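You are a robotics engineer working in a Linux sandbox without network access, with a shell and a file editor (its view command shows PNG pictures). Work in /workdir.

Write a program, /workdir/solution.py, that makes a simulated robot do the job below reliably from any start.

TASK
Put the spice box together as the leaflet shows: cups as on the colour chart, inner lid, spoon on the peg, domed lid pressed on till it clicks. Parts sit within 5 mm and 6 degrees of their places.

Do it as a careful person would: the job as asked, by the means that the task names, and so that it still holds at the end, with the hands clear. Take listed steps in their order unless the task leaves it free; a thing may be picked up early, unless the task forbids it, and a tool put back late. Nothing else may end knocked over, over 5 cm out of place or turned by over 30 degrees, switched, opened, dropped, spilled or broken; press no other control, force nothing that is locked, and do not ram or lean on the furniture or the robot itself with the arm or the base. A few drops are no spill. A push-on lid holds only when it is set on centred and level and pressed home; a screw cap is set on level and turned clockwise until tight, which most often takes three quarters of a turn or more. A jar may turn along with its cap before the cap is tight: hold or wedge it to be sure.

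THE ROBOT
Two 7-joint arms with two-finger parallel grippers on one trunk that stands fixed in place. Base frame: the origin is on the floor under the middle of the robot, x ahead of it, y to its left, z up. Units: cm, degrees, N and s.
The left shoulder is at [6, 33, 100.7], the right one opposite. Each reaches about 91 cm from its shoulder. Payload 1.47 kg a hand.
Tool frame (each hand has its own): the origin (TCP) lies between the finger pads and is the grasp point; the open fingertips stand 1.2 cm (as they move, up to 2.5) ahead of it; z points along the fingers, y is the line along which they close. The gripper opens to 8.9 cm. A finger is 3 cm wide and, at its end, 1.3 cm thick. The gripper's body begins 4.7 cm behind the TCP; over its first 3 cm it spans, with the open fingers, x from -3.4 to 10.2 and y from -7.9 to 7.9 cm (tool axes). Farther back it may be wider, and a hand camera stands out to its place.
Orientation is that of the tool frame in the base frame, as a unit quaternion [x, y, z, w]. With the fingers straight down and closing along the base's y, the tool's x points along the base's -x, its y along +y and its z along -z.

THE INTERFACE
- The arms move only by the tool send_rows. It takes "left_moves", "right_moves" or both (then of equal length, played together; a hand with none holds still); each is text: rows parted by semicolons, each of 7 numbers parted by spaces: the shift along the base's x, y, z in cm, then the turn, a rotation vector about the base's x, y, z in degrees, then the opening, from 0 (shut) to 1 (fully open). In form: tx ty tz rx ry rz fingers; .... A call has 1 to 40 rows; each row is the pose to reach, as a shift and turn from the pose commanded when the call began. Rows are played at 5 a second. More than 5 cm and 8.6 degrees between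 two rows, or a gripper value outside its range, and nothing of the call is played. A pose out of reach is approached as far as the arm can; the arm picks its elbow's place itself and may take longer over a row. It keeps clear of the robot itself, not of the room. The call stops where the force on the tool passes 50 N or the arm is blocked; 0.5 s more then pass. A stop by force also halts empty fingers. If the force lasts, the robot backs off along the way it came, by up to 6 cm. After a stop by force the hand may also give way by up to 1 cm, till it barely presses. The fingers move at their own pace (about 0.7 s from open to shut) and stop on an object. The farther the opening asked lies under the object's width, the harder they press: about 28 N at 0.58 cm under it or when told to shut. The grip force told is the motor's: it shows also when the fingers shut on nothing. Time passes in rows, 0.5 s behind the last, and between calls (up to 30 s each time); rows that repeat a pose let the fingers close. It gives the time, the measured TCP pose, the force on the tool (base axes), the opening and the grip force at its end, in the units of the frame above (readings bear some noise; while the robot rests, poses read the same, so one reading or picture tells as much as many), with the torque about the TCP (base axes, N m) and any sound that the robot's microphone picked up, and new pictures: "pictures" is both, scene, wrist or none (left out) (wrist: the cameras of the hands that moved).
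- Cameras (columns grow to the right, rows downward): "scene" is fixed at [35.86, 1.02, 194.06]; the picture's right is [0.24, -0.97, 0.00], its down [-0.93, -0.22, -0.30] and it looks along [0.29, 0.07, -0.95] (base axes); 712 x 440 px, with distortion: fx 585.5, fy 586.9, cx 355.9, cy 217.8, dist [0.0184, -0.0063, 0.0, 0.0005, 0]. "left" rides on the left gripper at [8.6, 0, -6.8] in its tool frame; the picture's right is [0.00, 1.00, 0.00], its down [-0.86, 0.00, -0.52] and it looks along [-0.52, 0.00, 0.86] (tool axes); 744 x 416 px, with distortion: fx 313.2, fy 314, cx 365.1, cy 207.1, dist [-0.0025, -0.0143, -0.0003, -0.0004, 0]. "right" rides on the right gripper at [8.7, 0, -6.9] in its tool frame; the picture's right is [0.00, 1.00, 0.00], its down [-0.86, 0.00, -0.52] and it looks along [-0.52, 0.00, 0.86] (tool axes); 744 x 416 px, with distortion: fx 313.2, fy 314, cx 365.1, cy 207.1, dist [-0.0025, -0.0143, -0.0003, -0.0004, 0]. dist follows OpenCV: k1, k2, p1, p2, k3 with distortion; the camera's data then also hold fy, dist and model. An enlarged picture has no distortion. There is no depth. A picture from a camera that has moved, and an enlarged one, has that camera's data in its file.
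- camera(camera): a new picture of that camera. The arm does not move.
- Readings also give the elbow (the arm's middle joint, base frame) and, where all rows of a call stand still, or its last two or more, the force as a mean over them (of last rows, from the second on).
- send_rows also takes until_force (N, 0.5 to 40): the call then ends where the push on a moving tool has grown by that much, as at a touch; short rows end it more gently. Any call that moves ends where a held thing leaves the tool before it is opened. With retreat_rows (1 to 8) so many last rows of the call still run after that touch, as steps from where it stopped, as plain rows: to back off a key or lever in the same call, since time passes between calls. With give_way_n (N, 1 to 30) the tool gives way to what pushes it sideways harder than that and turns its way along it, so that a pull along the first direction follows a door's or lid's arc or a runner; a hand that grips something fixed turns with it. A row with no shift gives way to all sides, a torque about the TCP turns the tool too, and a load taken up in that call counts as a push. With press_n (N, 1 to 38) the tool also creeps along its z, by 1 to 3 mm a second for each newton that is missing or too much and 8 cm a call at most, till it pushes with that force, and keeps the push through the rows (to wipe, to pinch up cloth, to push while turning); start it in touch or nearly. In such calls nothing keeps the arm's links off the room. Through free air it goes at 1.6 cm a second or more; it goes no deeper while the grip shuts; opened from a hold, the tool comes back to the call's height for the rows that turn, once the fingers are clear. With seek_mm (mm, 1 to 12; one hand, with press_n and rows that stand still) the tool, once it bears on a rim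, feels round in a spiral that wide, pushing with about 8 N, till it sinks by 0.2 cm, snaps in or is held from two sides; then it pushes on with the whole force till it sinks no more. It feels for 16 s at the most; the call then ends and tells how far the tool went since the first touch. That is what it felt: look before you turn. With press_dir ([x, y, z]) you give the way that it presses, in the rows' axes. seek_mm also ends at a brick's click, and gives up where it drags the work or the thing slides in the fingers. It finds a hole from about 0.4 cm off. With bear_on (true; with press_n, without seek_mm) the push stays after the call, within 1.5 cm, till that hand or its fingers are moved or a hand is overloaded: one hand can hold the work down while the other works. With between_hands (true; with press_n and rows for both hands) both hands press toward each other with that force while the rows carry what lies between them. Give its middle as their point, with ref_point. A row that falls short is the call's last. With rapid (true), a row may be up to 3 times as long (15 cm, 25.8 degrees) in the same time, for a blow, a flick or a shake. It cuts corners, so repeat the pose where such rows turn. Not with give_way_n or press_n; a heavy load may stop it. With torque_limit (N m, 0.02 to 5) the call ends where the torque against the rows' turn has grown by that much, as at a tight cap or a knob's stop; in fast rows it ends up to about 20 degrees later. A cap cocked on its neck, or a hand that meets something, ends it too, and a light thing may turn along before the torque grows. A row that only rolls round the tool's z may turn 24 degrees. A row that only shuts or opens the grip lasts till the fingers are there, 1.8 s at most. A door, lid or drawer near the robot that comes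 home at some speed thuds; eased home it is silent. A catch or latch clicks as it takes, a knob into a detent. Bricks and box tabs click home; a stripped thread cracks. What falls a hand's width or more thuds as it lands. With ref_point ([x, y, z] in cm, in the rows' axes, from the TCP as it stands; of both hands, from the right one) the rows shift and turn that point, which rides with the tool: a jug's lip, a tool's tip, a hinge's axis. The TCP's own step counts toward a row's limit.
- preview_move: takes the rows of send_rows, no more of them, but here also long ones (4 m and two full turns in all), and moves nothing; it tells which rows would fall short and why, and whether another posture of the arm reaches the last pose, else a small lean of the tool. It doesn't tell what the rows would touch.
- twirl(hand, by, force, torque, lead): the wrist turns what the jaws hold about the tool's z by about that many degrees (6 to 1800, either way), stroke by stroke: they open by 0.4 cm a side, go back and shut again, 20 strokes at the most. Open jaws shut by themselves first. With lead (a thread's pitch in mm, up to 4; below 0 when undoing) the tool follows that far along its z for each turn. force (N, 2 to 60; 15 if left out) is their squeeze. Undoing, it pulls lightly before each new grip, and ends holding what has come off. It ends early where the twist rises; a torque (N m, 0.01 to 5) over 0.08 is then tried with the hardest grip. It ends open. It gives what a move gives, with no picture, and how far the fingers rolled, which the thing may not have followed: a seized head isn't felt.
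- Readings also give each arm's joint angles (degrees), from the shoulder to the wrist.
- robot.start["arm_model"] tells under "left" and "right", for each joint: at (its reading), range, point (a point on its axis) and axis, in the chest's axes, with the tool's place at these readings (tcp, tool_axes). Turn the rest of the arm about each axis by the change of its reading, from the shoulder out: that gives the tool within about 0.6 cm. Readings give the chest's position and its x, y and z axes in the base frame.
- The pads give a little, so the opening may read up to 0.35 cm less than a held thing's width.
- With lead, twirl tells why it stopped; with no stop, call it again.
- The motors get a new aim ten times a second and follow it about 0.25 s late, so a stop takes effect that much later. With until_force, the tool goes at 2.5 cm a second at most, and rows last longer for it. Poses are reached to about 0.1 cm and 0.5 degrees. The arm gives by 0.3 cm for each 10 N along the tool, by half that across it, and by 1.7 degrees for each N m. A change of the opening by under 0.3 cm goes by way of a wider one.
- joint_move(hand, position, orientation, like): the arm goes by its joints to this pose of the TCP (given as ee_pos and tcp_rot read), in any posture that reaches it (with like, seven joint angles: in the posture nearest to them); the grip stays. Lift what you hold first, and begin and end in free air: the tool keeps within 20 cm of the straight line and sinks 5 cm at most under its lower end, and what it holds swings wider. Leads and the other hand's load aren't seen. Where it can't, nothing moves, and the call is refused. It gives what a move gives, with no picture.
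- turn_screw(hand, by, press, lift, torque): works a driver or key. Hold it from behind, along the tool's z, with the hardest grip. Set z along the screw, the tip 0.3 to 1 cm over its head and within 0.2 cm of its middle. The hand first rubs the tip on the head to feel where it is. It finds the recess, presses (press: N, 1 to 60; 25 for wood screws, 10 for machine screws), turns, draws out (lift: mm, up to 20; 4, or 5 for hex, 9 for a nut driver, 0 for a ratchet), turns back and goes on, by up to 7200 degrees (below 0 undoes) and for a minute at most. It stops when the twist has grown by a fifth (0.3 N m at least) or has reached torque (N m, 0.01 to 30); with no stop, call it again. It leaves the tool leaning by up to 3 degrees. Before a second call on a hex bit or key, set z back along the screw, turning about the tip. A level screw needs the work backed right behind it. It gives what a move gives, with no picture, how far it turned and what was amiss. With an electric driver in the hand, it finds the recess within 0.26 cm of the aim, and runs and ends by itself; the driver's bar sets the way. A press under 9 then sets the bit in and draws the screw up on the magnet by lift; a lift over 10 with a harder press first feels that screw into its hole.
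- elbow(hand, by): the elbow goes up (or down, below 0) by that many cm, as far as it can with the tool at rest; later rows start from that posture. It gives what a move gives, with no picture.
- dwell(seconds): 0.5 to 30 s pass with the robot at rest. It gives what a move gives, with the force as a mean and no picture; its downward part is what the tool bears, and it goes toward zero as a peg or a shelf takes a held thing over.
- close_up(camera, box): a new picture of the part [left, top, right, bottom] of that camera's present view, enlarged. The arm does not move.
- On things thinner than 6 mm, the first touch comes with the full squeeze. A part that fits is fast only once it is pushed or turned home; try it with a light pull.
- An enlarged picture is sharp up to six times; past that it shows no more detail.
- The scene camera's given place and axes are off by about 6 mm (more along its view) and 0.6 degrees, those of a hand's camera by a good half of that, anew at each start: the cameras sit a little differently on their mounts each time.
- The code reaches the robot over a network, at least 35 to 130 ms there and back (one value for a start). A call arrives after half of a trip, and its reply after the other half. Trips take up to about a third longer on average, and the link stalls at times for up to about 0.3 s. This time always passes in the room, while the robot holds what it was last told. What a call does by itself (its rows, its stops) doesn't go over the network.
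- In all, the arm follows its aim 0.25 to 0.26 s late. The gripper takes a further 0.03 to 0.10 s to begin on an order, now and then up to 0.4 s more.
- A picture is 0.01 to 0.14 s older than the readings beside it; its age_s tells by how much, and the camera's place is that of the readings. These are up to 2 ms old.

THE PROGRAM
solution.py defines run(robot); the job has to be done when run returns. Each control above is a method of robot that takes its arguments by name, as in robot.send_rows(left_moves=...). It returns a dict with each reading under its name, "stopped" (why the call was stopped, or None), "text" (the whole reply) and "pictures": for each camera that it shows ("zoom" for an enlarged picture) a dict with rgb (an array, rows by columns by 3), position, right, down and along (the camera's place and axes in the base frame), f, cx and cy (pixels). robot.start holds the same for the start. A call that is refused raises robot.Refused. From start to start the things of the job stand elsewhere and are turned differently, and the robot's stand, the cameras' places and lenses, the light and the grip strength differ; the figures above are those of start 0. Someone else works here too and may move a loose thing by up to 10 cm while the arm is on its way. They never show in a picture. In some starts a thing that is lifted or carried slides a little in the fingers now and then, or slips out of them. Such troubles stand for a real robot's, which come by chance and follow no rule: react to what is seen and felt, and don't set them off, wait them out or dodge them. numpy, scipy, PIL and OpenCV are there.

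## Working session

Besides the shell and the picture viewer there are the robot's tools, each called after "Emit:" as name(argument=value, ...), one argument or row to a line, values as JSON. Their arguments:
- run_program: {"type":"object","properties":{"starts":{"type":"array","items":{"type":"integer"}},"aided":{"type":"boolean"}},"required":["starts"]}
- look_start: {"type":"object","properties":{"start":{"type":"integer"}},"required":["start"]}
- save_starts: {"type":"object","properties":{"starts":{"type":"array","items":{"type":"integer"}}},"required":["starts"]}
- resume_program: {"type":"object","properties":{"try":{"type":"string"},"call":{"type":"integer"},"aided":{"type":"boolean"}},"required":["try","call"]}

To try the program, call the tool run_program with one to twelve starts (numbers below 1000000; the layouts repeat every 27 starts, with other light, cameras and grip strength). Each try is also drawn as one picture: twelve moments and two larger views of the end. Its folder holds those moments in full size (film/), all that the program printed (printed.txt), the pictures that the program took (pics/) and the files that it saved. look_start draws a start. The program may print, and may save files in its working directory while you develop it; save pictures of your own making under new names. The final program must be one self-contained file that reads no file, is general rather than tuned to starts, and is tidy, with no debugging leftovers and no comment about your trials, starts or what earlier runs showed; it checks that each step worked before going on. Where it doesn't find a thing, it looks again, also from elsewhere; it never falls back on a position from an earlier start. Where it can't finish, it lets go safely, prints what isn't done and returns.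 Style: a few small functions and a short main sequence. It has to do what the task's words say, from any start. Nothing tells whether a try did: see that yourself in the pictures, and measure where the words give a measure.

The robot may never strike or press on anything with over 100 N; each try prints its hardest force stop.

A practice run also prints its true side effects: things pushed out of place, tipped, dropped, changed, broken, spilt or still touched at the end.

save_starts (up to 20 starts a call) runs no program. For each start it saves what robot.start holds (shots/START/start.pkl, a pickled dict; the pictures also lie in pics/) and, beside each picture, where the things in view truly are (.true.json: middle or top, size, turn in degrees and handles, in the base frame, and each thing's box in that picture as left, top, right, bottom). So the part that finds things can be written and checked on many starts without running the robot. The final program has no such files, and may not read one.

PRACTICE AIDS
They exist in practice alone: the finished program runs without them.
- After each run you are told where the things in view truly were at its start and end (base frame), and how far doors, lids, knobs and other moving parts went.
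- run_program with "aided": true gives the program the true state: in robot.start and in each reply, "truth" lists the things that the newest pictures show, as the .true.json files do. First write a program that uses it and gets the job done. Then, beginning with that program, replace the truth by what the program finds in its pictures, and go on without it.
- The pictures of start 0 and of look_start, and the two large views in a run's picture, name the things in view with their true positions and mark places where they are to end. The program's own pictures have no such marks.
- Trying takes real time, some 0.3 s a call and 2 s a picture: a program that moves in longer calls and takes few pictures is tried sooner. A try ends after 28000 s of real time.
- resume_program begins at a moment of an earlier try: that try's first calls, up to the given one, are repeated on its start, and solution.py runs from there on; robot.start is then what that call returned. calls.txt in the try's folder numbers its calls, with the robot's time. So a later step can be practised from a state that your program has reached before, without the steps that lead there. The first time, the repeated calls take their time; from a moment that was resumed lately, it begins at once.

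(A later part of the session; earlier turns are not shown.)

View /workdir/pics/m0.png

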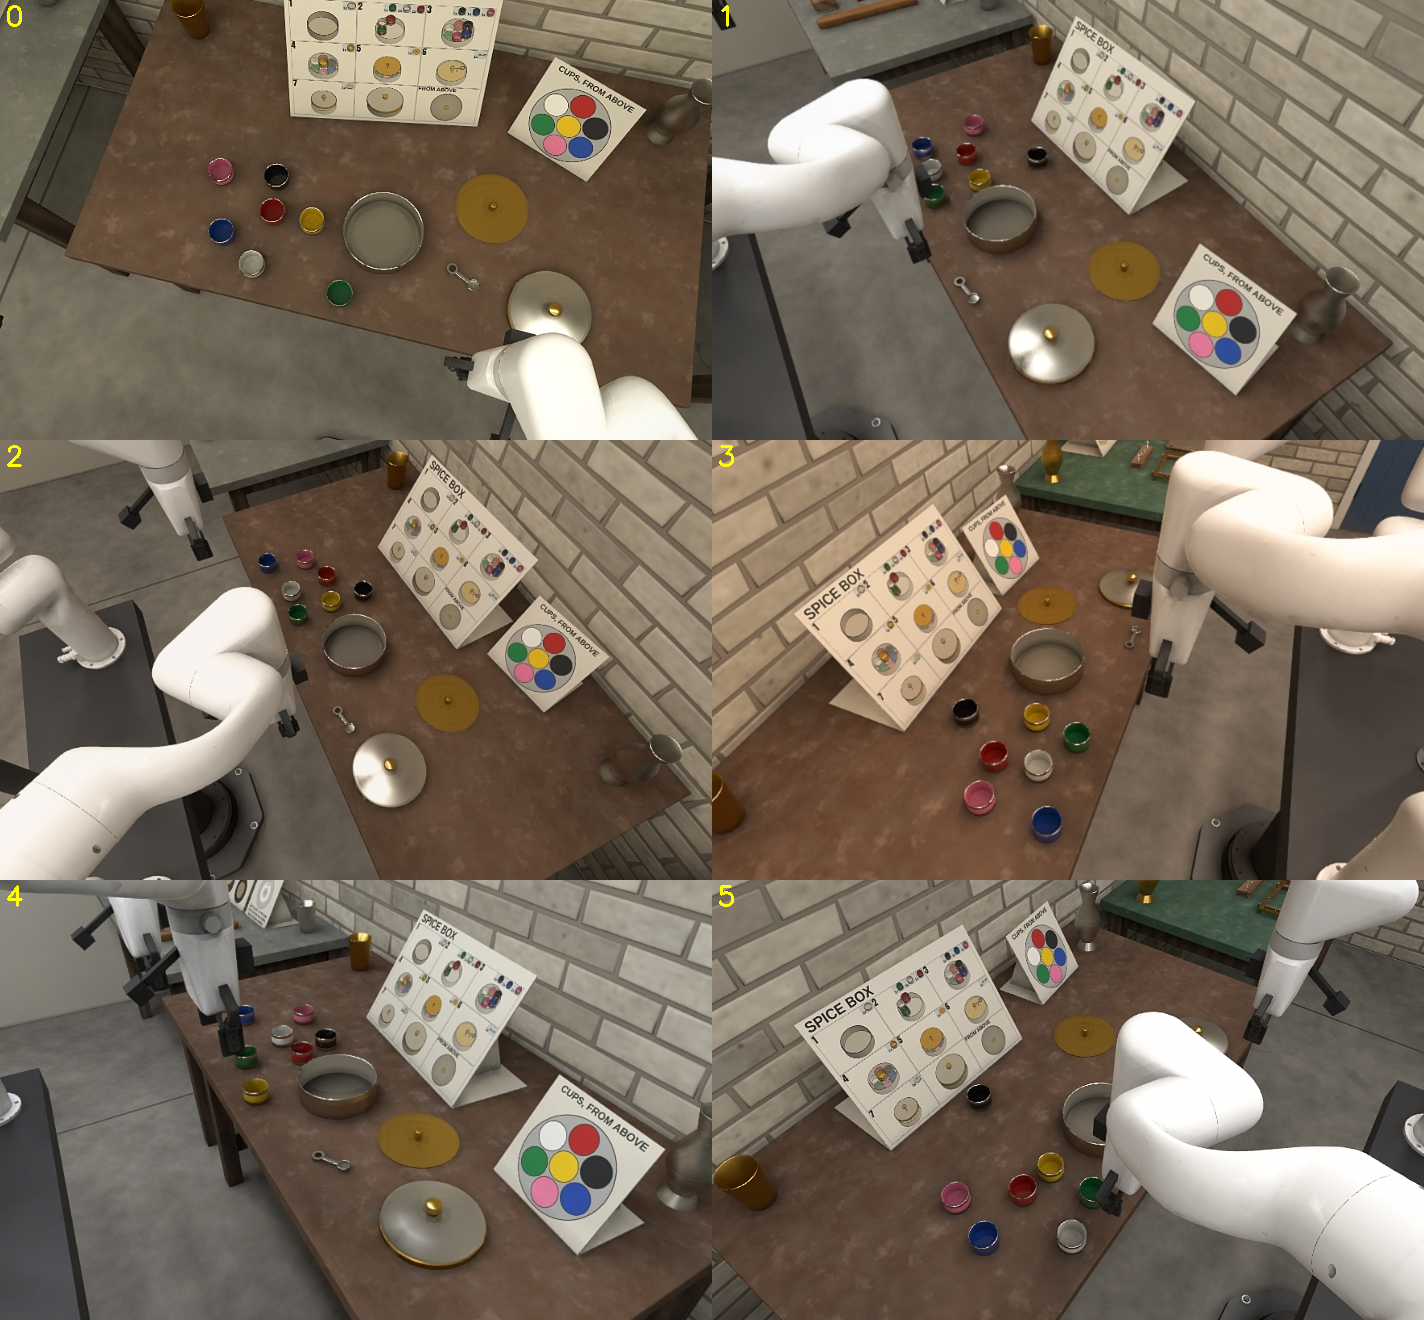

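View /workdir/pics/m6.png

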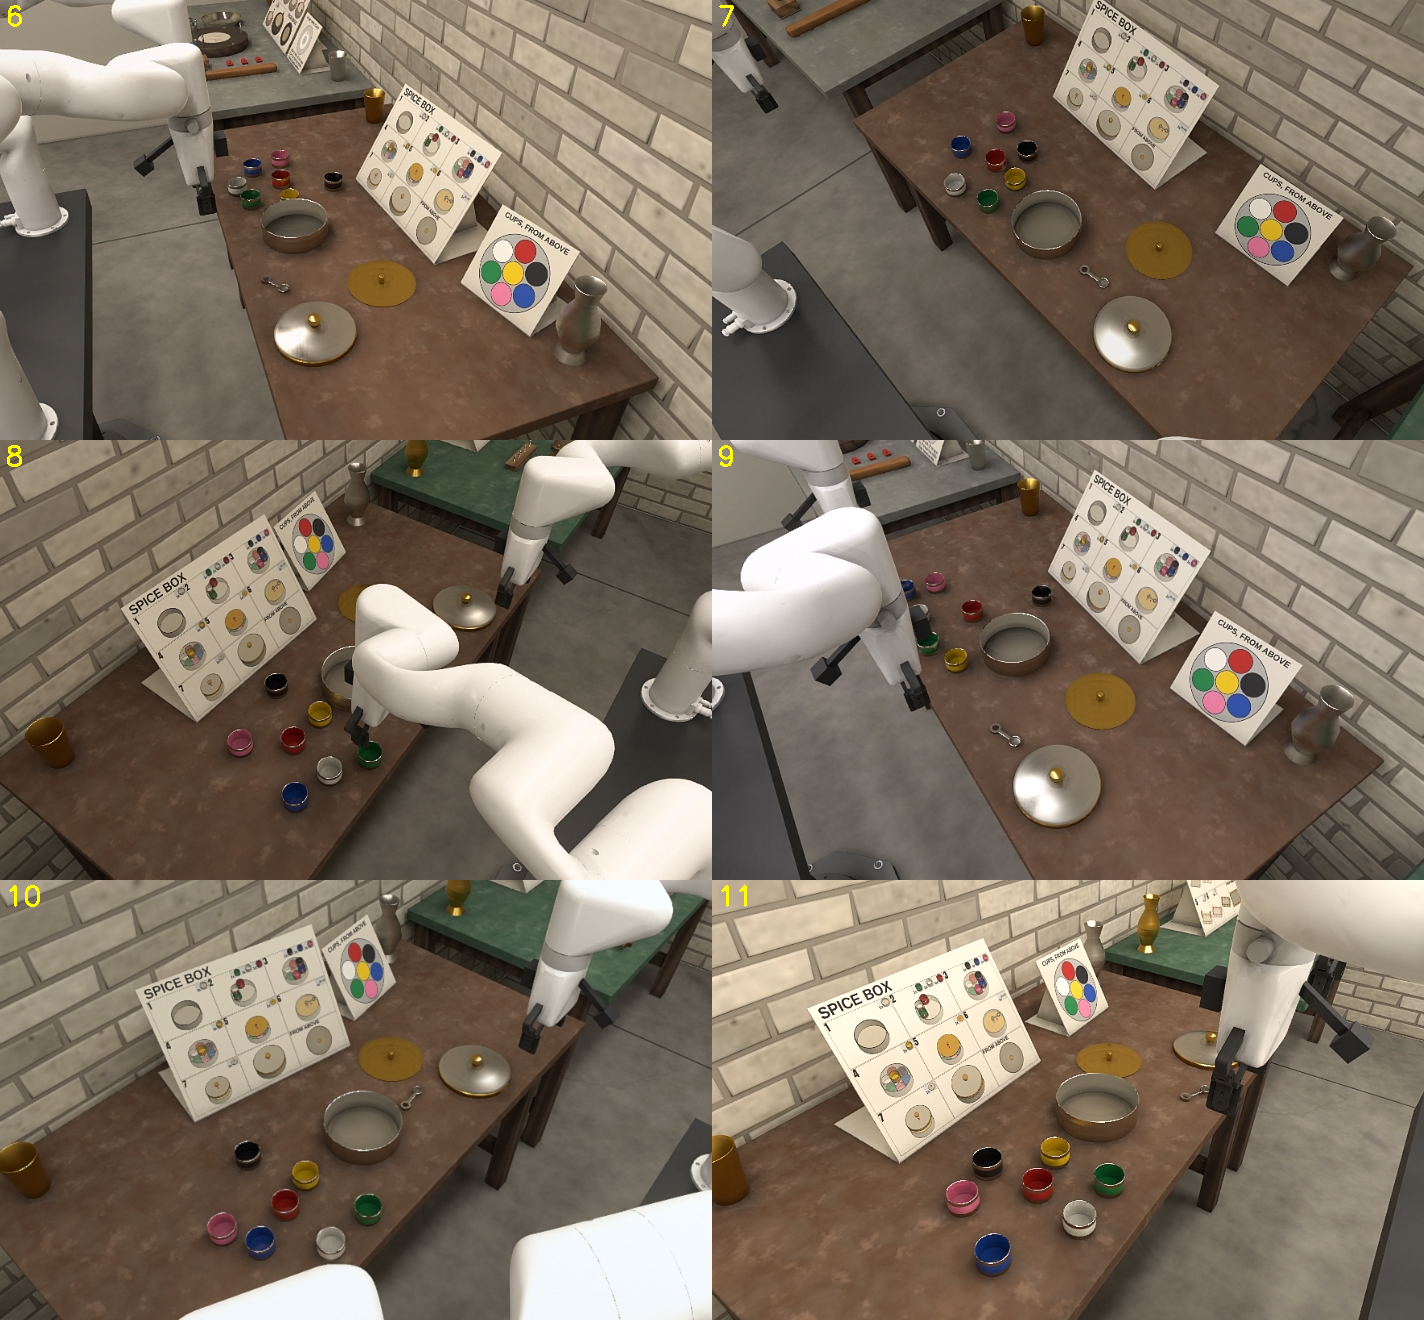

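View /workdir/pics/m24.png

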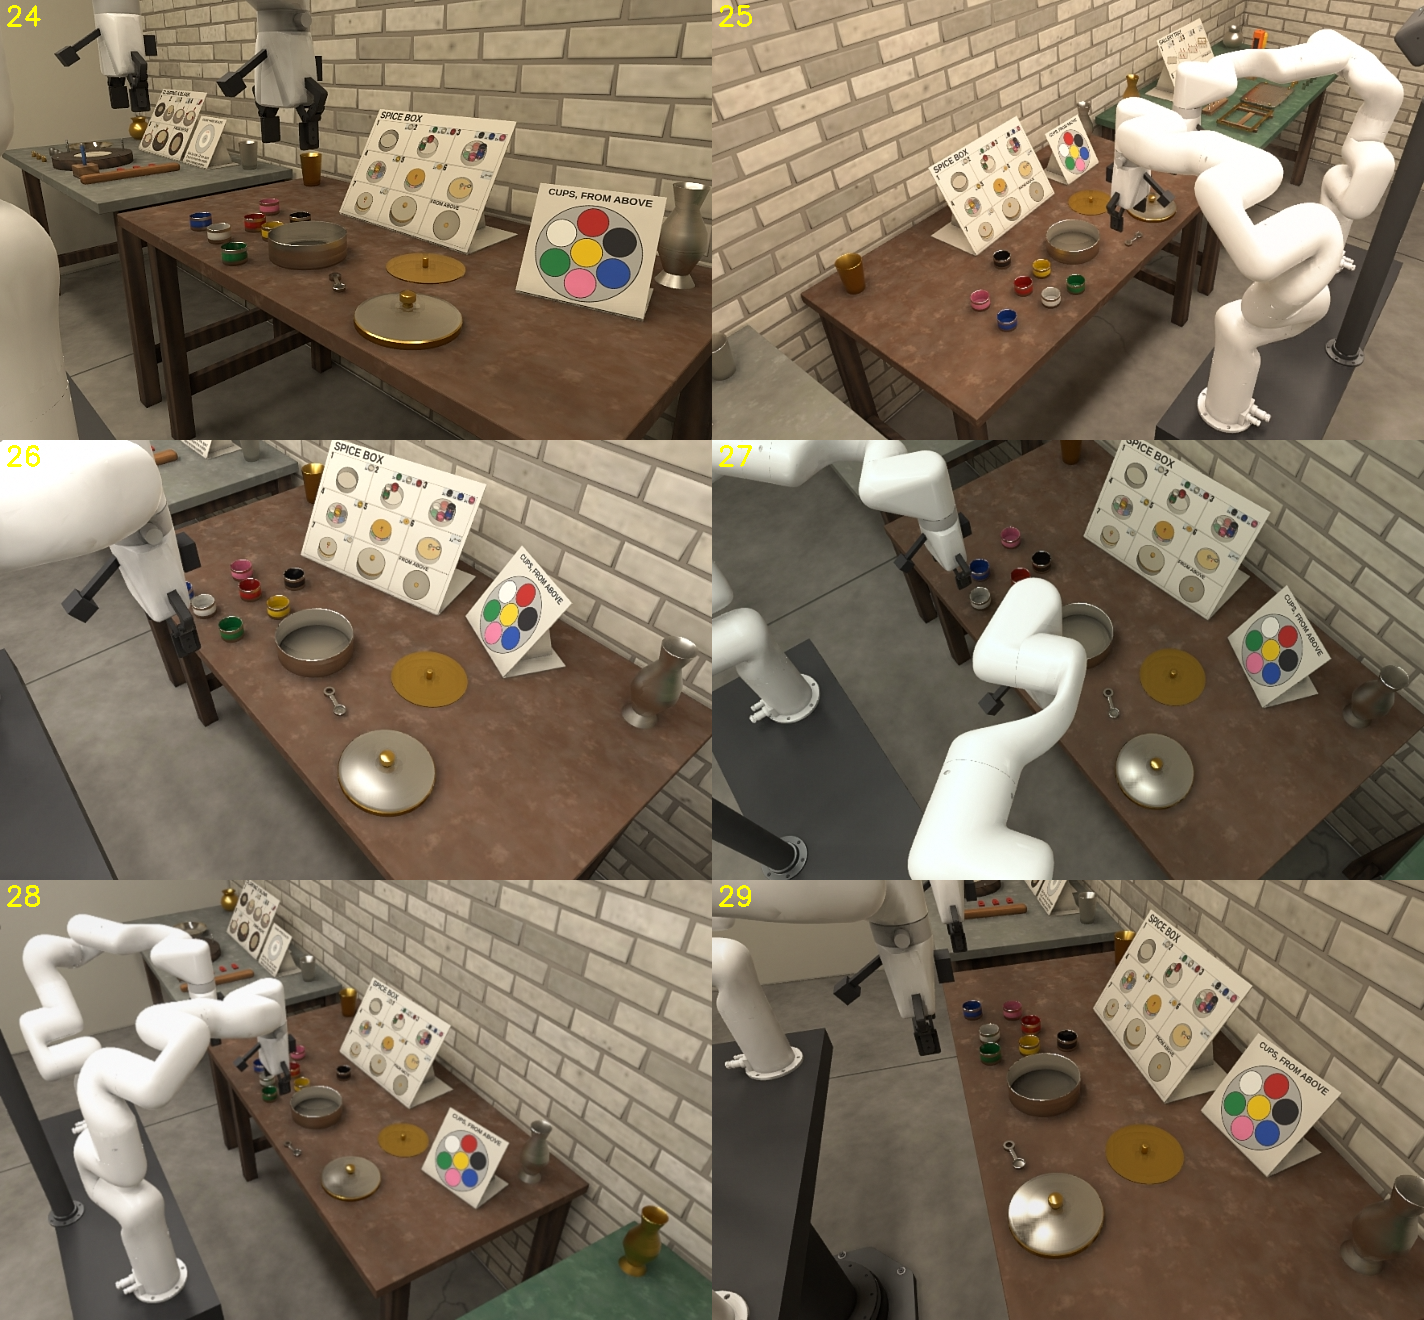

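```bash
cd /workdir; cat > solution.py <<'EOF'
import numpy as np, cv2
def run(robot):
    def z(name, box, cam='scene'):
        r = robot.close_up(camera=cam, box=box)
        p = r['pictures']['zoom']
        print(name, p['rgb'].shape, {k:v for k,v in p.items() if k!='rgb'}, r.get('time'))
        cv2.imwrite(name+'.png', p['rgb'][:,:,::-1])
    z('leaf',[335,100,525,260])
    z('leaf1',[360,110,450,170])
    z('leaf2',[430,115,520,180])
    z('leaf3',[345,155,435,215])
    z('leaf4',[410,165,500,250])
    z('leaf5',[340,185,440,240])
    z('chart',[510,175,680,320])
    z('box',[255,210,360,275])
    z('cups',[180,190,320,270])
    z('lid',[380,245,475,290])
    z('dome',[345,280,475,355])
    z('spoon',[315,262,365,298])
    print(robot.start.get('truth'))
EOF
```

```text
(no output)
```

Emit:
run_program(
  starts=[24],
  aided=true,
)

```text
start 24: the program ran to its end; ended at 1 s after 12 calls; force stops 0; side effects: none; picture: runs/003_start24/film.png
truly, at the start (base frame, cm): round spice box middle [66.5, 7.2, 76.6], turned -89.0 degrees; yellow spice cup middle [67.5, 21.5, 75.7], turned -115.0 degrees; red spice cup middle [68.3, 30.3, 75.7], turned -100.0 degrees; white spice cup middle [57.9, 29.1, 75.7], turned -79.0 degrees; green spice cup middle [53.6, 15.0, 75.7], turned -83.0 degrees; pink spice cup middle [78.8, 39.8, 75.7], turned -58.0 degrees; blue spice cup middle [59.3, 40.6, 75.7], turned -117.0 degrees; black spice cup middle [76.9, 23.5, 75.7], turned -63.0 degrees; brass inner lid middle [78.9, -14.4, 75.1], turned -97.0 degrees; spice spoon middle [61.1, -8.3, 74.5], turned -123.0 degrees; domed lid middle [59.7, -26.8, 76.6], turned -91.0 degrees
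truly, at the end (base frame, cm): round spice box middle [66.5, 7.2, 76.6], turned -89.0 degrees; yellow spice cup middle [67.5, 21.5, 75.7], turned -115.0 degrees; red spice cup middle [68.3, 30.3, 75.7], turned -100.0 degrees; white spice cup middle [57.9, 29.1, 75.7], turned -79.0 degrees; green spice cup middle [53.6, 15.0, 75.7], turned -83.0 degrees; pink spice cup middle [78.8, 39.8, 75.7], turned -58.0 degrees; blue spice cup middle [59.3, 40.6, 75.7], turned -117.0 degrees; black spice cup middle [76.9, 23.5, 75.7], turned -63.0 degrees; brass inner lid middle [78.9, -14.4, 75.1], turned -97.0 degrees; spice spoon middle [61.1, -8.3, 74.5], turned -123.0 degrees; domed lid middle [59.7, -26.8, 76.6], turned -91.0 degrees
, -77.3 , 114.61]), 'right': array([ 0.7326, -0.6807,  0.    ]), 'down': array([-0.198 , -0.2131, -0.9568]), 'along': array([ 0.6512,  0.7009, -0.2908]), 'f': 2713.1, 'cx': 894.8, 'cy': 159.2, 'age_s': 0.045} None
lid (443, 712, 3) {'position': array([  2.44, -77.3 , 114.61]), 'right': array([ 0.7326, -0.6807,  0.    ]), 'down': array([-0.198 , -0.2131, -0.9568]), 'along': array([ 0.6512,  0.7009, -0.2908]), 'f': 3997.3, 'cx': -181.0, 'cy': -151.1, 'age_s': 0.045} None
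dome (443, 712, 3) {'position': array([  2.44, -77.3 , 114.61]), 'right': array([ 0.7326, -0.6807,  0.    ]), 'down': array([-0.198 , -0.2131, -0.9568]), 'along': array([ 0.6512,  0.7009, -0.2908]), 'f': 2919.5, 'cx': 59.8, 'cy': -323.5, 'age_s': 0.026} None
spoon (443, 712, 3) {'position': array([  2.44, -77.3 , 114.61]), 'right': array([ 0.7326, -0.6807,  0.    ]), 'down': array([-0.198 , -0.2131, -0.9568]), 'along': array([ 0.6512,  0.7009, -0.2908]), 'f': 6565.1, 'cx': 551.9, 'cy': -543.7, 'age_s': 0.039} None
[{'name': 'round spice box', 'centre': [66.5, 7.2, 76.6], 'size': [16.5, 16.5, 5.2], 'yaw': -89.0, 'tilt': 0, 'foot_top_z': [74.0, 79.2]}, {'name': 'yellow spice cup', 'centre': [67.5, 21.5, 75.7], 'size': [5.2, 5.2, 3.4], 'yaw': -115.0, 'tilt': 0, 'foot_top_z': [74.0, 77.4]}, {'name': 'red spice cup', 'centre': [68.3, 30.3, 75.7], 'size': [5.2, 5.2, 3.4], 'yaw': -100.0, 'tilt': 0, 'foot_top_z': [74.0, 77.4]}, {'name': 'white spice cup', 'centre': [57.9, 29.1, 75.7], 'size': [5.2, 5.2, 3.4], 'yaw': -79.0, 'tilt': 0, 'foot_top_z': [74.0, 77.4]}, {'name': 'green spice cup', 'centre': [53.6, 15.0, 75.7], 'size': [5.2, 5.2, 3.4], 'yaw': -83.0, 'tilt': 0, 'foot_top_z': [74.0, 77.4]}, {'name': 'pink spice cup', 'centre': [78.8, 39.8, 75.7], 'size': [5.2, 5.2, 3.4], 'yaw': -58.0, 'tilt': 0, 'foot_top_z': [74.0, 77.4]}, {'name': 'blue spice cup', 'centre': [59.3, 40.6, 75.7], 'size': [5.2, 5.2, 3.4], 'yaw': -117.0, 'tilt': 0, 'foot_top_z': [74.0, 77.4]}, {'name': 'black spice cup', 'centre': [76.9, 23.5, 75.7], 'size': [5.2, 5.2, 3.4], 'yaw': -63.0, 'tilt': 0, 'foot_top_z': [74.0, 77.4]}, {'name': 'brass inner lid', 'centre': [78.9, -14.4, 75.1], 'size': [15.6, 15.6, 2.3], 'yaw': -97.0, 'tilt': 0, 'foot_top_z': [74.0, 76.3]}, {'name': 'spice spoon', 'centre': [61.1, -8.3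, 74.5], 'size': [7.8, 2.4, 0.9], 'yaw': -123.0, 'tilt': 0, 'foot_top_z': [74.0, 74.9]}, {'name': 'domed lid', 'centre': [59.7, -26.8, 76.6], 'size': [17.2, 17.2, 5.3], 'yaw': -91.0, 'tilt': 0, 'foot_top_z': [74.0, 79.3]}]
```

```bash
cd /workdir; ls -R runs/003_start24 | head -60; cat runs/003_start24/calls.txt; cd runs/003_start24; python3 -c "
import cv2,numpy as np
def L(n): 
    im=cv2.imread(n+'.png'); o=np.zeros((445,712,3),np.uint8); o[:min(445,im.shape[0]),:im.shape[1]]=im[:445]; return o
cv2.imwrite('/workdir/pics/a.png',np.vstack([np.hstack([L(a),L(b)]) for a,b in (('leaf','leaf1'),('leaf2','leaf3'),('leaf4','leaf5'))]))
cv2.imwrite('/workdir/pics/b.png',np.vstack([np.hstack([L(a),L(b)]) for a,b in (('chart','box'),('cups','lid'),('dome','spoon'))]))
"
```

```text
runs/003_start24:
box.png
calls.txt
chart.png
cups.png
dome.png
film
film.png
leaf.png
leaf1.png
leaf2.png
leaf3.png
leaf4.png
leaf5.png
lid.png
pics
printed.txt
solution.py
spoon.png

runs/003_start24/film:
00_0s.png
01_0s.png
02_0s.png
03_0s.png
04_0s.png
05_0s.png
06_1s.png
07_1s.png
08_1s.png
09_1s.png
10_1s.png
11_1s.png

runs/003_start24/pics:
000_left.json
000_left.png
000_right.json
000_right.png
000_scene.json
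000_scene.png
001_zoom.json
001_zoom.png
002_zoom.json
002_zoom.png
003_zoom.json
003_zoom.png
004_zoom.json
004_zoom.png
005_zoom.json
005_zoom.png
006_zoom.json
006_zoom.png
007_zoom.json
007_zoom.png
008_zoom.json
008_zoom.png
009_zoom.json
009_zoom.png
010_zoom.json
1 0.1 s close_up
2 0.2 s close_up
3 0.3 s close_up
4 0.3 s close_up
5 0.5 s close_up
6 0.5 s close_up
7 0.6 s close_up
8 0.7 s close_up
9 0.8 s close_up
10 0.9 s close_up
11 1.0 s close_up
12 1.1 s close_up
```

View /workdir/pics/a.png

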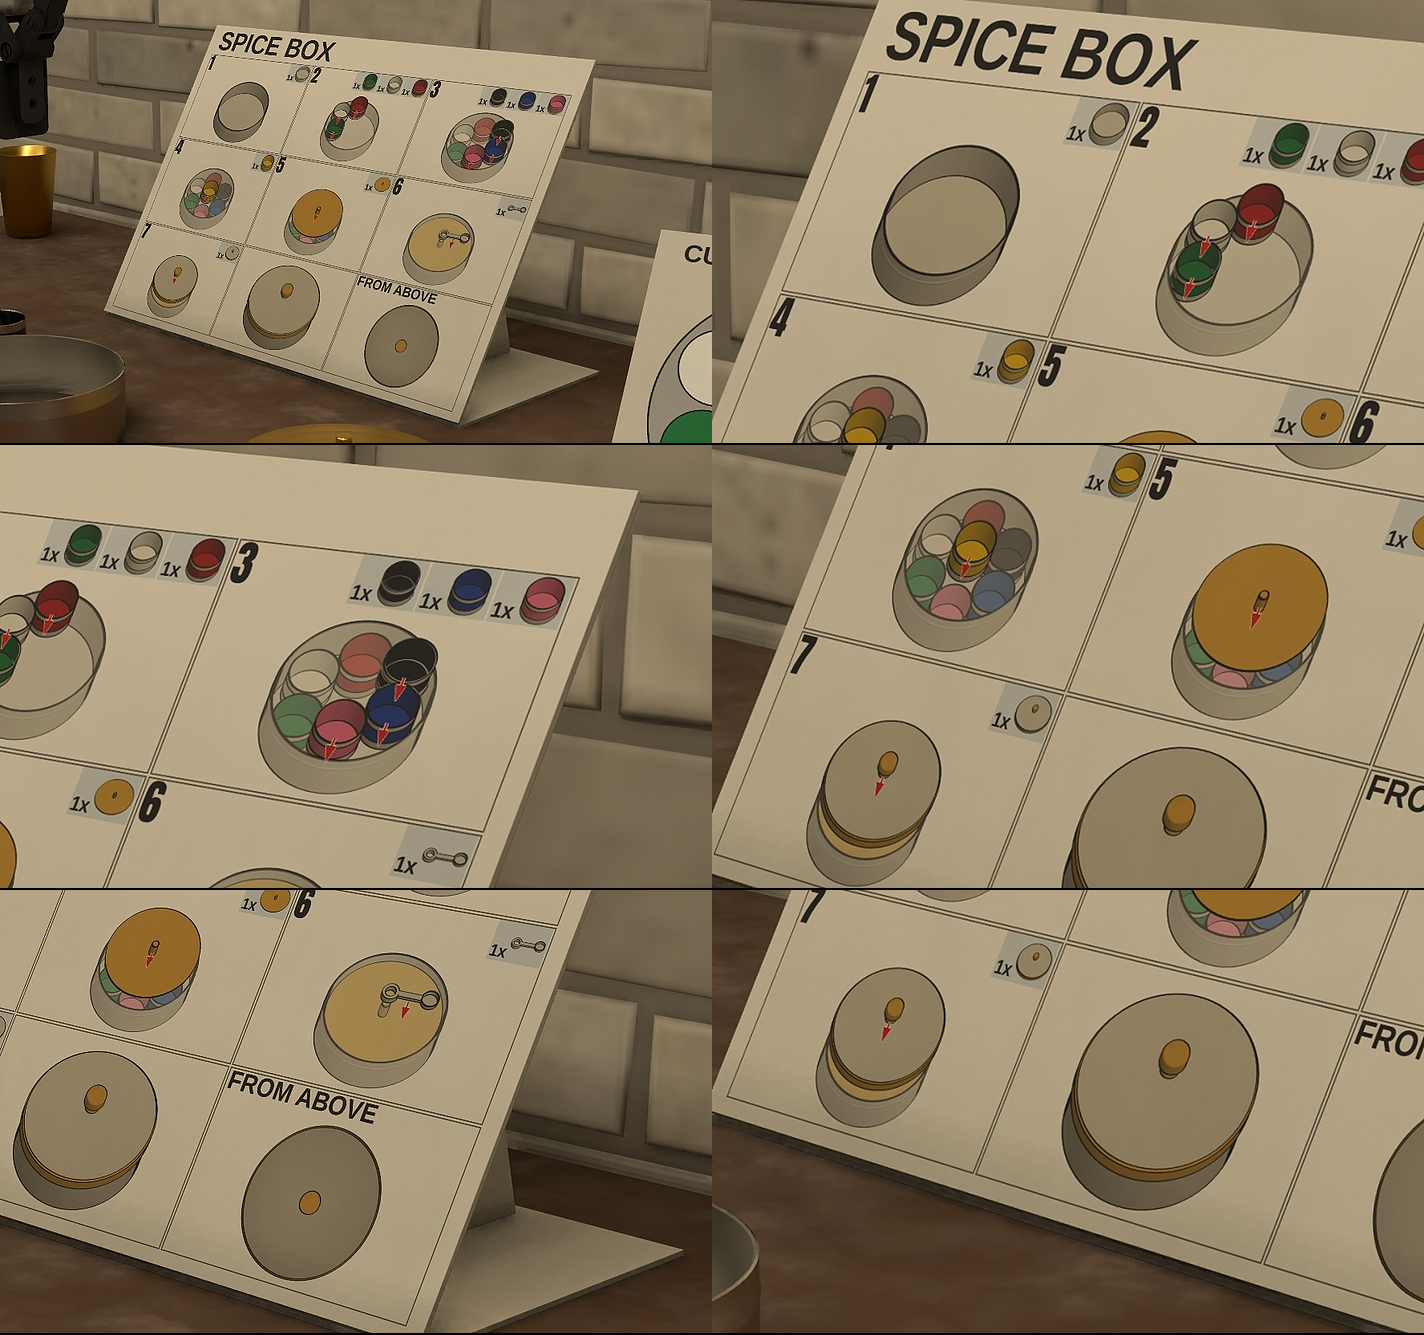

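View /workdir/pics/b.png

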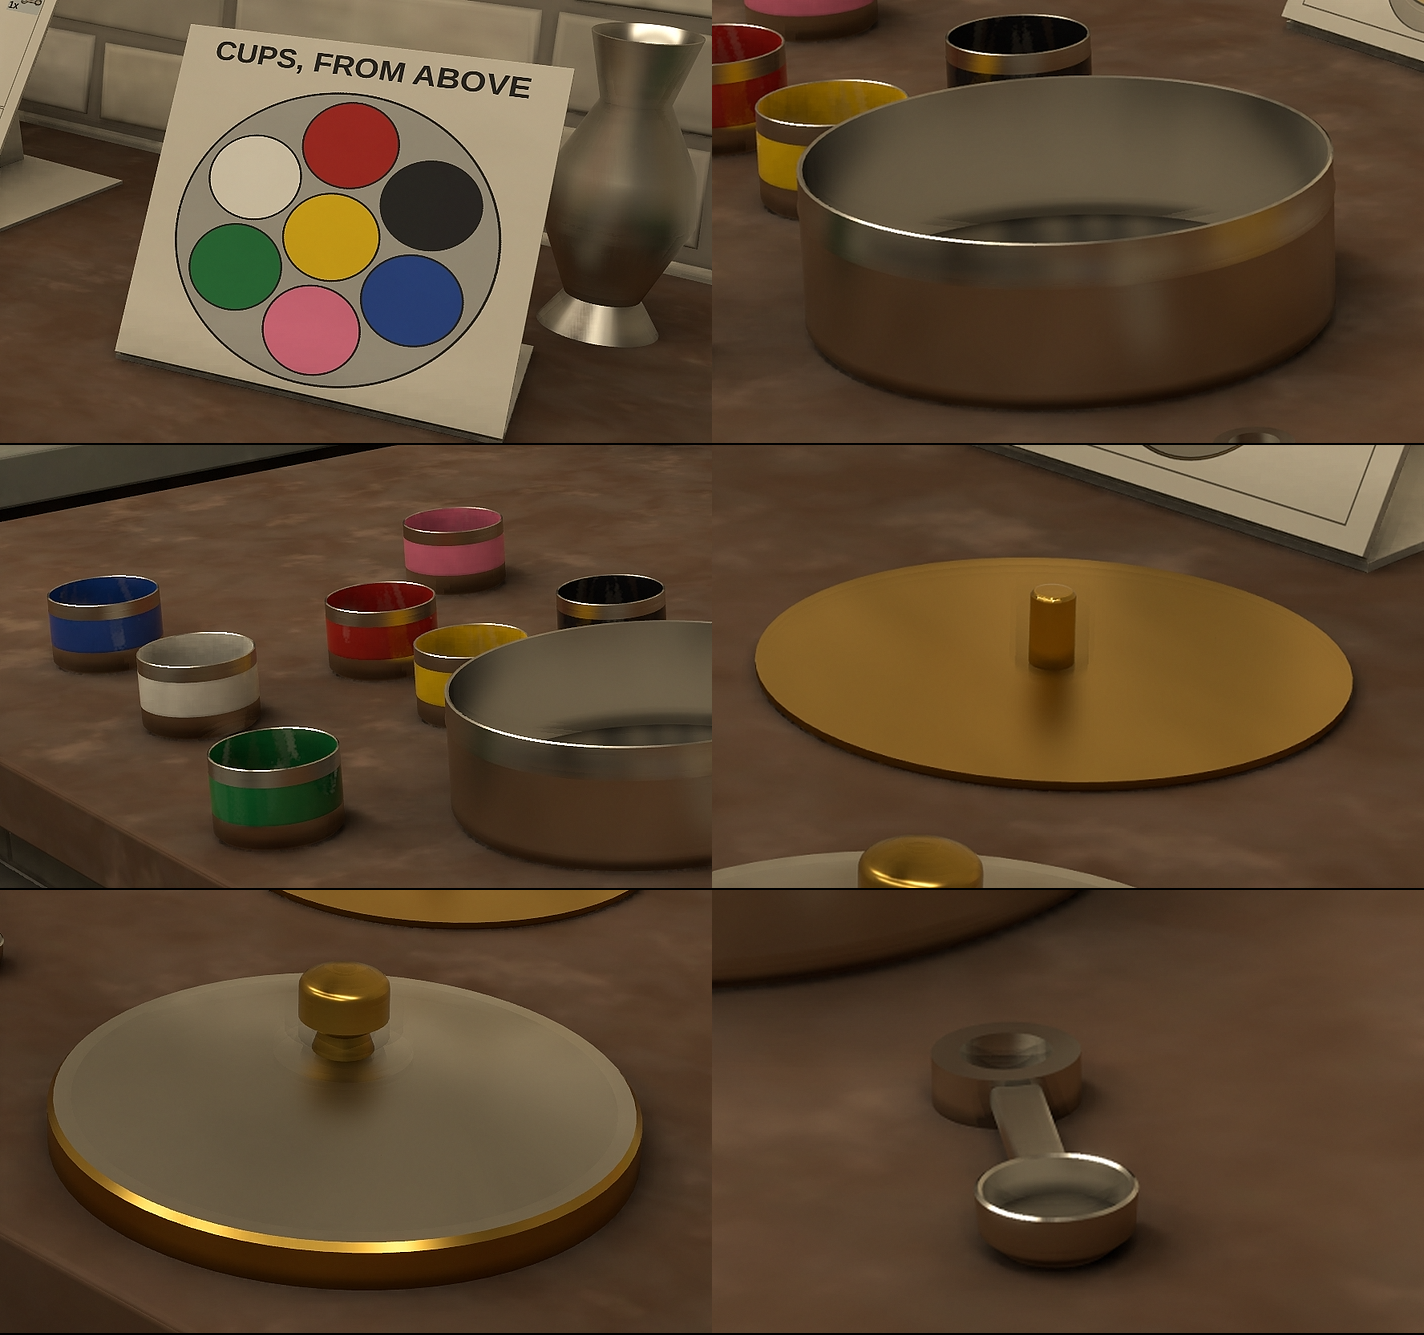

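View /workdir/runs/003_start24/film.png

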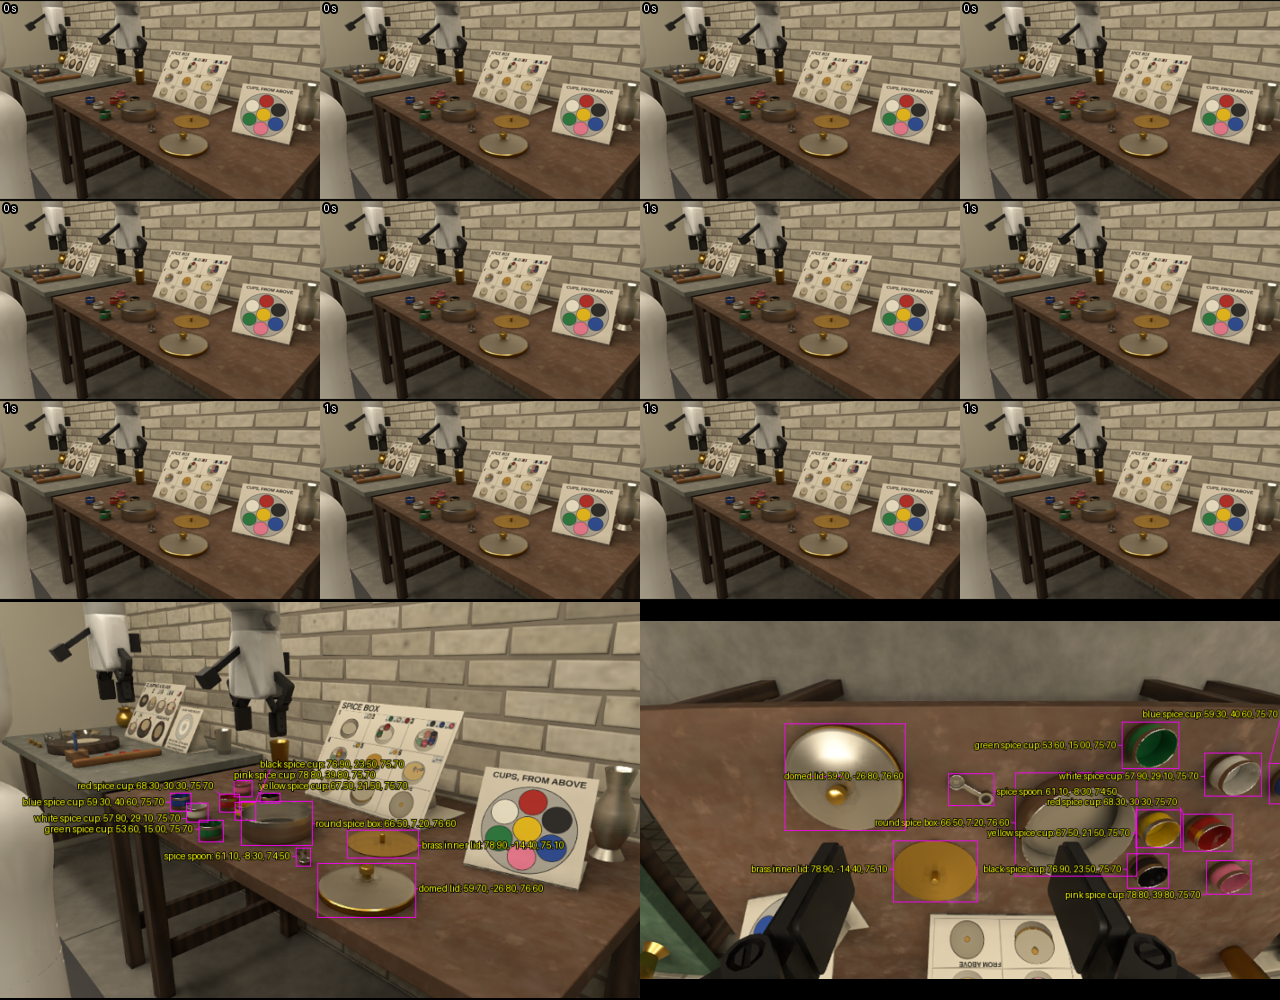

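```bash
mkdir -p /workdir/dev; cd /workdir; cat > dev/lib0.py <<'EOF'
import numpy as np, cv2, pickle
from scipy.spatial.transform import Rotation as Rot
SH = {'left': np.array([6,33,100.7]), 'right': np.array([6,-33,100.7])}
def aim(az, lean=0.0):
    """camera outward along az, fingers leaning outward by lean"""
    return Rot.from_euler('z', az, degrees=True) * Rot.from_euler('y', -lean, degrees=True) * Rot.from_euler('x', 180, degrees=True)
class H:
    def __init__(s, robot, side):
        s.robot, s.side = robot, side; s.r = robot.start; s.g = 1.0
    @property
    def p(s): return np.array(s.r[s.side+'_ee_pos'])
    @property
    def R(s): return Rot.from_quat(s.r[s.side+'_tcp_rot'])
    def az(s, p): d = np.array(p)-SH[s.side]; return np.degrees(np.arctan2(d[1], d[0]))
    def rows(s, p, R, g, step=4.0, hold=0):
        d = np.array(p, float)-s.p; w = (R*s.R.inv()).as_rotvec(degrees=True)
        n = max(1, int(np.ceil(max(np.linalg.norm(d)/step, np.linalg.norm(w)/8))))
        ts = list(np.arange(1, n+1)/n)+[1]*hold
        return '; '.join(' '.join('%.3f' % v for v in [*(d*t), *(w*t), g]) for t in ts)
    def go(s, p=None, R=None, g=None, step=4.0, hold=1, **kw):
        if g is not None: s.g = g
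        p = s.p if p is None else p; R = s.R if R is None else R
        s.r = s.robot.send_rows(**{s.side+'_moves': s.rows(p, R, s.g, step, hold)}, **kw)
        s.log(p, R); return s.r
    def log(s, p, R):
        r = s.r; k = s.side
        print('t%.1f' % r['time'], k, 'to', np.round(p,2), 'err', np.round(s.p-p,2), '%.2f' % np.degrees((R*s.R.inv()).magnitude()), 'w', r[k+'_gripper_width'], 'ff', r[k+'_finger_force'], 'F', r[k+'_contact_force'], 'q', r[k+'_joint angles'], r['stopped'] or '', r.get('sound',''))
    def jm(s, p, R, like=None):
        kw = {} if like is None else {'like': like}
        s.r = s.robot.joint_move(hand=s.side, position=list(map(float,p)), orientation=list(map(float,R.as_quat())), **kw); s.log(p, R); return s.r
    def preview(s, p, R):
        d = np.array(p, float)-s.p; w = (R*s.R.inv()).as_rotvec(degrees=True)
        return s.robot.preview_move(**{s.side+'_moves': ' '.join('%.3f' % v for v in [*d, *w, s.g])})
def proj(c, P):
    P = np.atleast_2d(P)-c['position']; x = P@c['right']/(P@c['along']); y = P@c['down']/(P@c['along'])
    if 'dist' in c:
        k1,k2,p1,p2,k3 = c['dist']; r2 = x*x+y*y; k = 1+r2*(k1+r2*(k2+r2*k3))
        x, y = x*k+2*p1*x*y+p2*(r2+2*x*x), y*k+p1*(r2+2*y*y)+2*p2*x*y
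    return np.c_[c['cx']+c['f']*x, c['cy']+c.get('fy',c['f'])*y]
SAVED = {}
def keep(name, pic, r=None):
    SAVED[name] = dict(pic, reading={k:v for k,v in (r or {}).items() if k not in ('pictures',)})
    cv2.imwrite(name+'.png', pic['rgb'][:,:,::-1]); pickle.dump(SAVED[name], open(name+'.pkl','wb'))
def shot(robot, cam, name, r=None):
    q = robot.camera(camera=cam); keep(name, q['pictures'][cam], r); return q['pictures'][cam]
def zoom(robot, cam, pic, P, rad, name, r=None):
    u = proj(pic, P)[0]; h = pic['f']*rad/np.linalg.norm(np.array(P)-pic['position']); H_, W_ = pic['rgb'].shape[:2]
    box = [max(0,u[0]-h), max(0,u[1]-h), min(W_,u[0]+h), min(H_,u[1]+h)]
    q = robot.close_up(camera=cam, box=[int(b) for b in box]); keep(name, q['pictures']['zoom'], r); return q['pictures']['zoom']
def truth(r):
    return {t['name'].split()[0]: np.array(t['centre']) for t in r['truth']}
EOF
cat > dev/e1.py <<'EOF'
def run(robot):
    T = truth(robot.start); L, R = H(robot,'left'), H(robot,'right')
    sc = robot.start['pictures']['scene']
    r = L.jm([52,25,96], aim(-10,20), like=[10,0,0,90,0,60,0]); print(r['text'])
    r = R.jm([52,-25,96], aim(10,20), like=[10,0,0,90,0,60,0]); L.r = r
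    shot(robot,'left','l0',r); shot(robot,'right','r0',r); shot(robot,'scene','s0',r)
    for lean in (0,15,30,45,60):
        p = np.array([100,15,78.]); q = L.preview(p, aim(L.az(p), lean)); print(lean, q['text'], [k for k in q])
    for g in (1, 0.58, 0.16, 0):
        R.go([55,-30,90], aim(-45,0), g=g, hold=4); zoom(robot,'scene',sc,R.p+[0,0,3],9,'gy%d'%(g*100),R.r)
    R.go([55,-30,90], aim(45,0), g=0, hold=4); zoom(robot,'scene',sc,R.p+[0,0,3],9,'gx0',R.r)
    zoom(robot,'scene',sc,R.p+[0,0,8],18,'gx0w',R.r)
    R.go(g=1, hold=4)
    for k,rad,hh in (('domed',10,12),('spice',5,8),('brass',9,10),('round',10,12)):
        P = T[k]; az = R.az(P); u = np.array([np.cos(np.radians(az)), np.sin(np.radians(az)), 0])
        R.go(P+[0,0,hh]-3.9*u, aim(az,31)); p = shot(robot,'right','top_'+k,R.r); zoom(robot,'right',p,P,rad,'z_'+k,R.r)
    R.go([52,-25,96], aim(10,20)); L.r = R.r
    for k in ('green','white','black'):
        P = T[k]; az = L.az(P); u = np.array([np.cos(np.radians(az)), np.sin(np.radians(az)), 0])
        L.go(P+[0,0,8]-3.9*u, aim(az,31)); p = shot(robot,'left','top_'+k,L.r); zoom(robot,'left',p,P,4,'z_'+k,L.r)
EOF
cat dev/lib0.py dev/e1.py > solution.py
```

```text
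(no output)
```

Emit:
run_program(
  starts=[24],
  aided=true,
)

```text
start 24: the program ran to its end; ended at 39 s after 44 calls; force stops 0; side effects: none; picture: runs/004_start24/film.png
truly, at the start (base frame, cm): round spice box middle [66.5, 7.2, 76.6], turned -89.0 degrees; yellow spice cup middle [67.5, 21.5, 75.7], turned -115.0 degrees; red spice cup middle [68.3, 30.3, 75.7], turned -100.0 degrees; white spice cup middle [57.9, 29.1, 75.7], turned -79.0 degrees; green spice cup middle [53.6, 15.0, 75.7], turned -83.0 degrees; pink spice cup middle [78.8, 39.8, 75.7], turned -58.0 degrees; blue spice cup middle [59.3, 40.6, 75.7], turned -117.0 degrees; black spice cup middle [76.9, 23.5, 75.7], turned -63.0 degrees; brass inner lid middle [78.9, -14.4, 75.1], turned -97.0 degrees; spice spoon middle [61.1, -8.3, 74.5], turned -123.0 degrees; domed lid middle [59.7, -26.8, 76.6], turned -91.0 degrees
truly, at the end (base frame, cm): round spice box middle [66.5, 7.2, 76.6], turned -89.0 degrees; yellow spice cup middle [67.5, 21.5, 75.7], turned -115.0 degrees; red spice cup middle [68.3, 30.3, 75.7], turned -100.0 degrees; white spice cup middle [57.9, 29.1, 75.7], turned -79.0 degrees; green spice cup middle [53.6, 15.0, 75.7], turned -83.0 degrees; pink spice cup middle [78.8, 39.8, 75.7], turned -58.0 degrees; blue spice cup middle [59.3, 40.6, 75.7], turned -117.0 degrees; black spice cup middle [76.9, 23.5, 75.7], turned -63.0 degrees; brass inner lid middle [78.9, -14.4, 75.1], turned -97.0 degrees; spice spoon middle [61.1, -8.3, 74.5], turned -123.0 degrees; domed lid middle [59.7, -26.8, 76.6], turned -91.0 degrees; leaflet middle [100.7, 4.9, 87.3], turned -91.0 degrees; colour chart middle [90.7, -40.9, 82.9], turned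 -77.0 degrees
 reaches the last pose from here) ['stopped', 'text', 'left hand would fall short', 'truth', 'pictures']
45 left hand would fall short: row 1 (row 1: the arm is stretched; short by 9.9 cm and 4.0 degrees; no clear posture reaches the last pose from here) ['stopped', 'text', 'left hand would fall short', 'truth', 'pictures']
60 left hand would fall short: row 1 (row 1: the arm is stretched; short by 7.9 cm and 6.0 degrees; no clear posture reaches the last pose from here) ['stopped', 'text', 'left hand would fall short', 'truth', 'pictures']
t10.8 right to [ 55 -30  90] err [-0.01  0.04  0.  ] 0.51 w 8.87 ff 0.1 F [0.1, -0.4, 0.5] q [3.4, 7.9, 0.2, 119.0, -0.2, 52.6, 48.9]  
t12.4 right to [ 55 -30  90] err [ 0.02 -0.07  0.07] 0.31 w 5.19 ff 0.2 F [0.3, 0.1, -0.1] q [3.3, 8.4, 0.2, 118.1, -0.1, 53.7, 48.7]  
t14.1 right to [ 55 -30  90] err [-0.02  0.   -0.02] 0.37 w 1.4 ff 0.0 F [0.4, -0.5, 0.2] q [3.3, 8.4, 0.2, 118.3, -0.1, 53.5, 48.3]  
t15.8 right to [ 55 -30  90] err [-0.03 -0.02 -0.02] 0.39 w 0.01 ff 22.8 F [-0.1, 0.2, 0.2] q [3.2, 8.1, 0.2, 118.7, 0.3, 53.0, 48.4]  
t19.7 right to [ 55 -30  90] err [ 0.01  0.11 -0.13] 0.26 w 0.01 ff 22.3 F [0.2, 0.3, 0.5] q [-2.3, 8.3, 6.1, 118.7, -0.9, 52.9, -40.7]  
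t22.1 right to [ 55.01 -29.89  89.87] err [0. 0. 0.] 0.00 w 8.86 ff 0.1 F [-0.3, -0.3, 0.0] q [-2.3, 8.3, 6.1, 118.7, -0.9, 52.9, -40.7]  
t24.2 right to [ 55.83 -27.25  88.6 ] err [ 0.03 -0.03  0.01] 0.49 w 8.86 ff 0.1 F [-0.3, -0.5, 0.6] q [-0.6, 0.4, 6.7, 145.8, -3.9, 2.8, 3.6]  
t26.3 right to [57.54 -9.9  82.5 ] err [-0.   -0.24 -0.09] 0.28 w 8.86 ff 0.1 F [0.2, -0.5, 0.4] q [18.0, 19.5, 3.1, 132.9, -16.8, -3.0, 13.4]  
t28.3 right to [ 75.12 -15.36  85.1 ] err [ 0.09  0.13 -0.12] 0.39 w 8.86 ff 0.1 F [-0.1, 0.6, 0.3] q [7.6, 38.5, 7.2, 95.8, -11.6, 15.0, 8.0]  
t30.6 right to [63.25  5.04 88.6 ] err [0.01 0.12 0.26] 0.20 w 8.86 ff 0.0 F [0.7, 0.9, -1.4] q [22.5, 30.4, 11.8, 102.4, -15.6, 17.2, 10.9]  
t33.5 right to [ 52 -25  96] err [-0.06 -0.1   0.18] 0.29 w 8.86 ff 0.0 F [-0.1, 0.4, 0.9] q [4.3, -12.8, 5.4, 138.4, 1.9, 34.3, -1.6]  
t35.1 left to [49.95 16.38 83.7 ] err [-0.1   0.02 -0.03] 0.15 w 8.9 ff 0.1 F [-0.7, -0.2, 0.1] q [16.7, 4.1, 5.2, 153.2, 5.3, -8.3, -4.3]  
t36.8 left to [54.01 29.39 83.7 ] err [0.16 0.08 0.22] 0.29 w 8.9 ff 0.0 F [0.1, 0.0, 0.8] q [5.1, 5.7, 0.4, 150.5, 5.9, -7.4, -4.9]  
t39.0 left to [73.03 24.02 83.7 ] err [-0.15  0.03  0.08] 0.28 w 8.9 ff 0.0 F [-0.3, -0.6, 0.2] q [10.3, 33.0, -2.5, 107.1, 4.6, 9.1, -3.4]
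```

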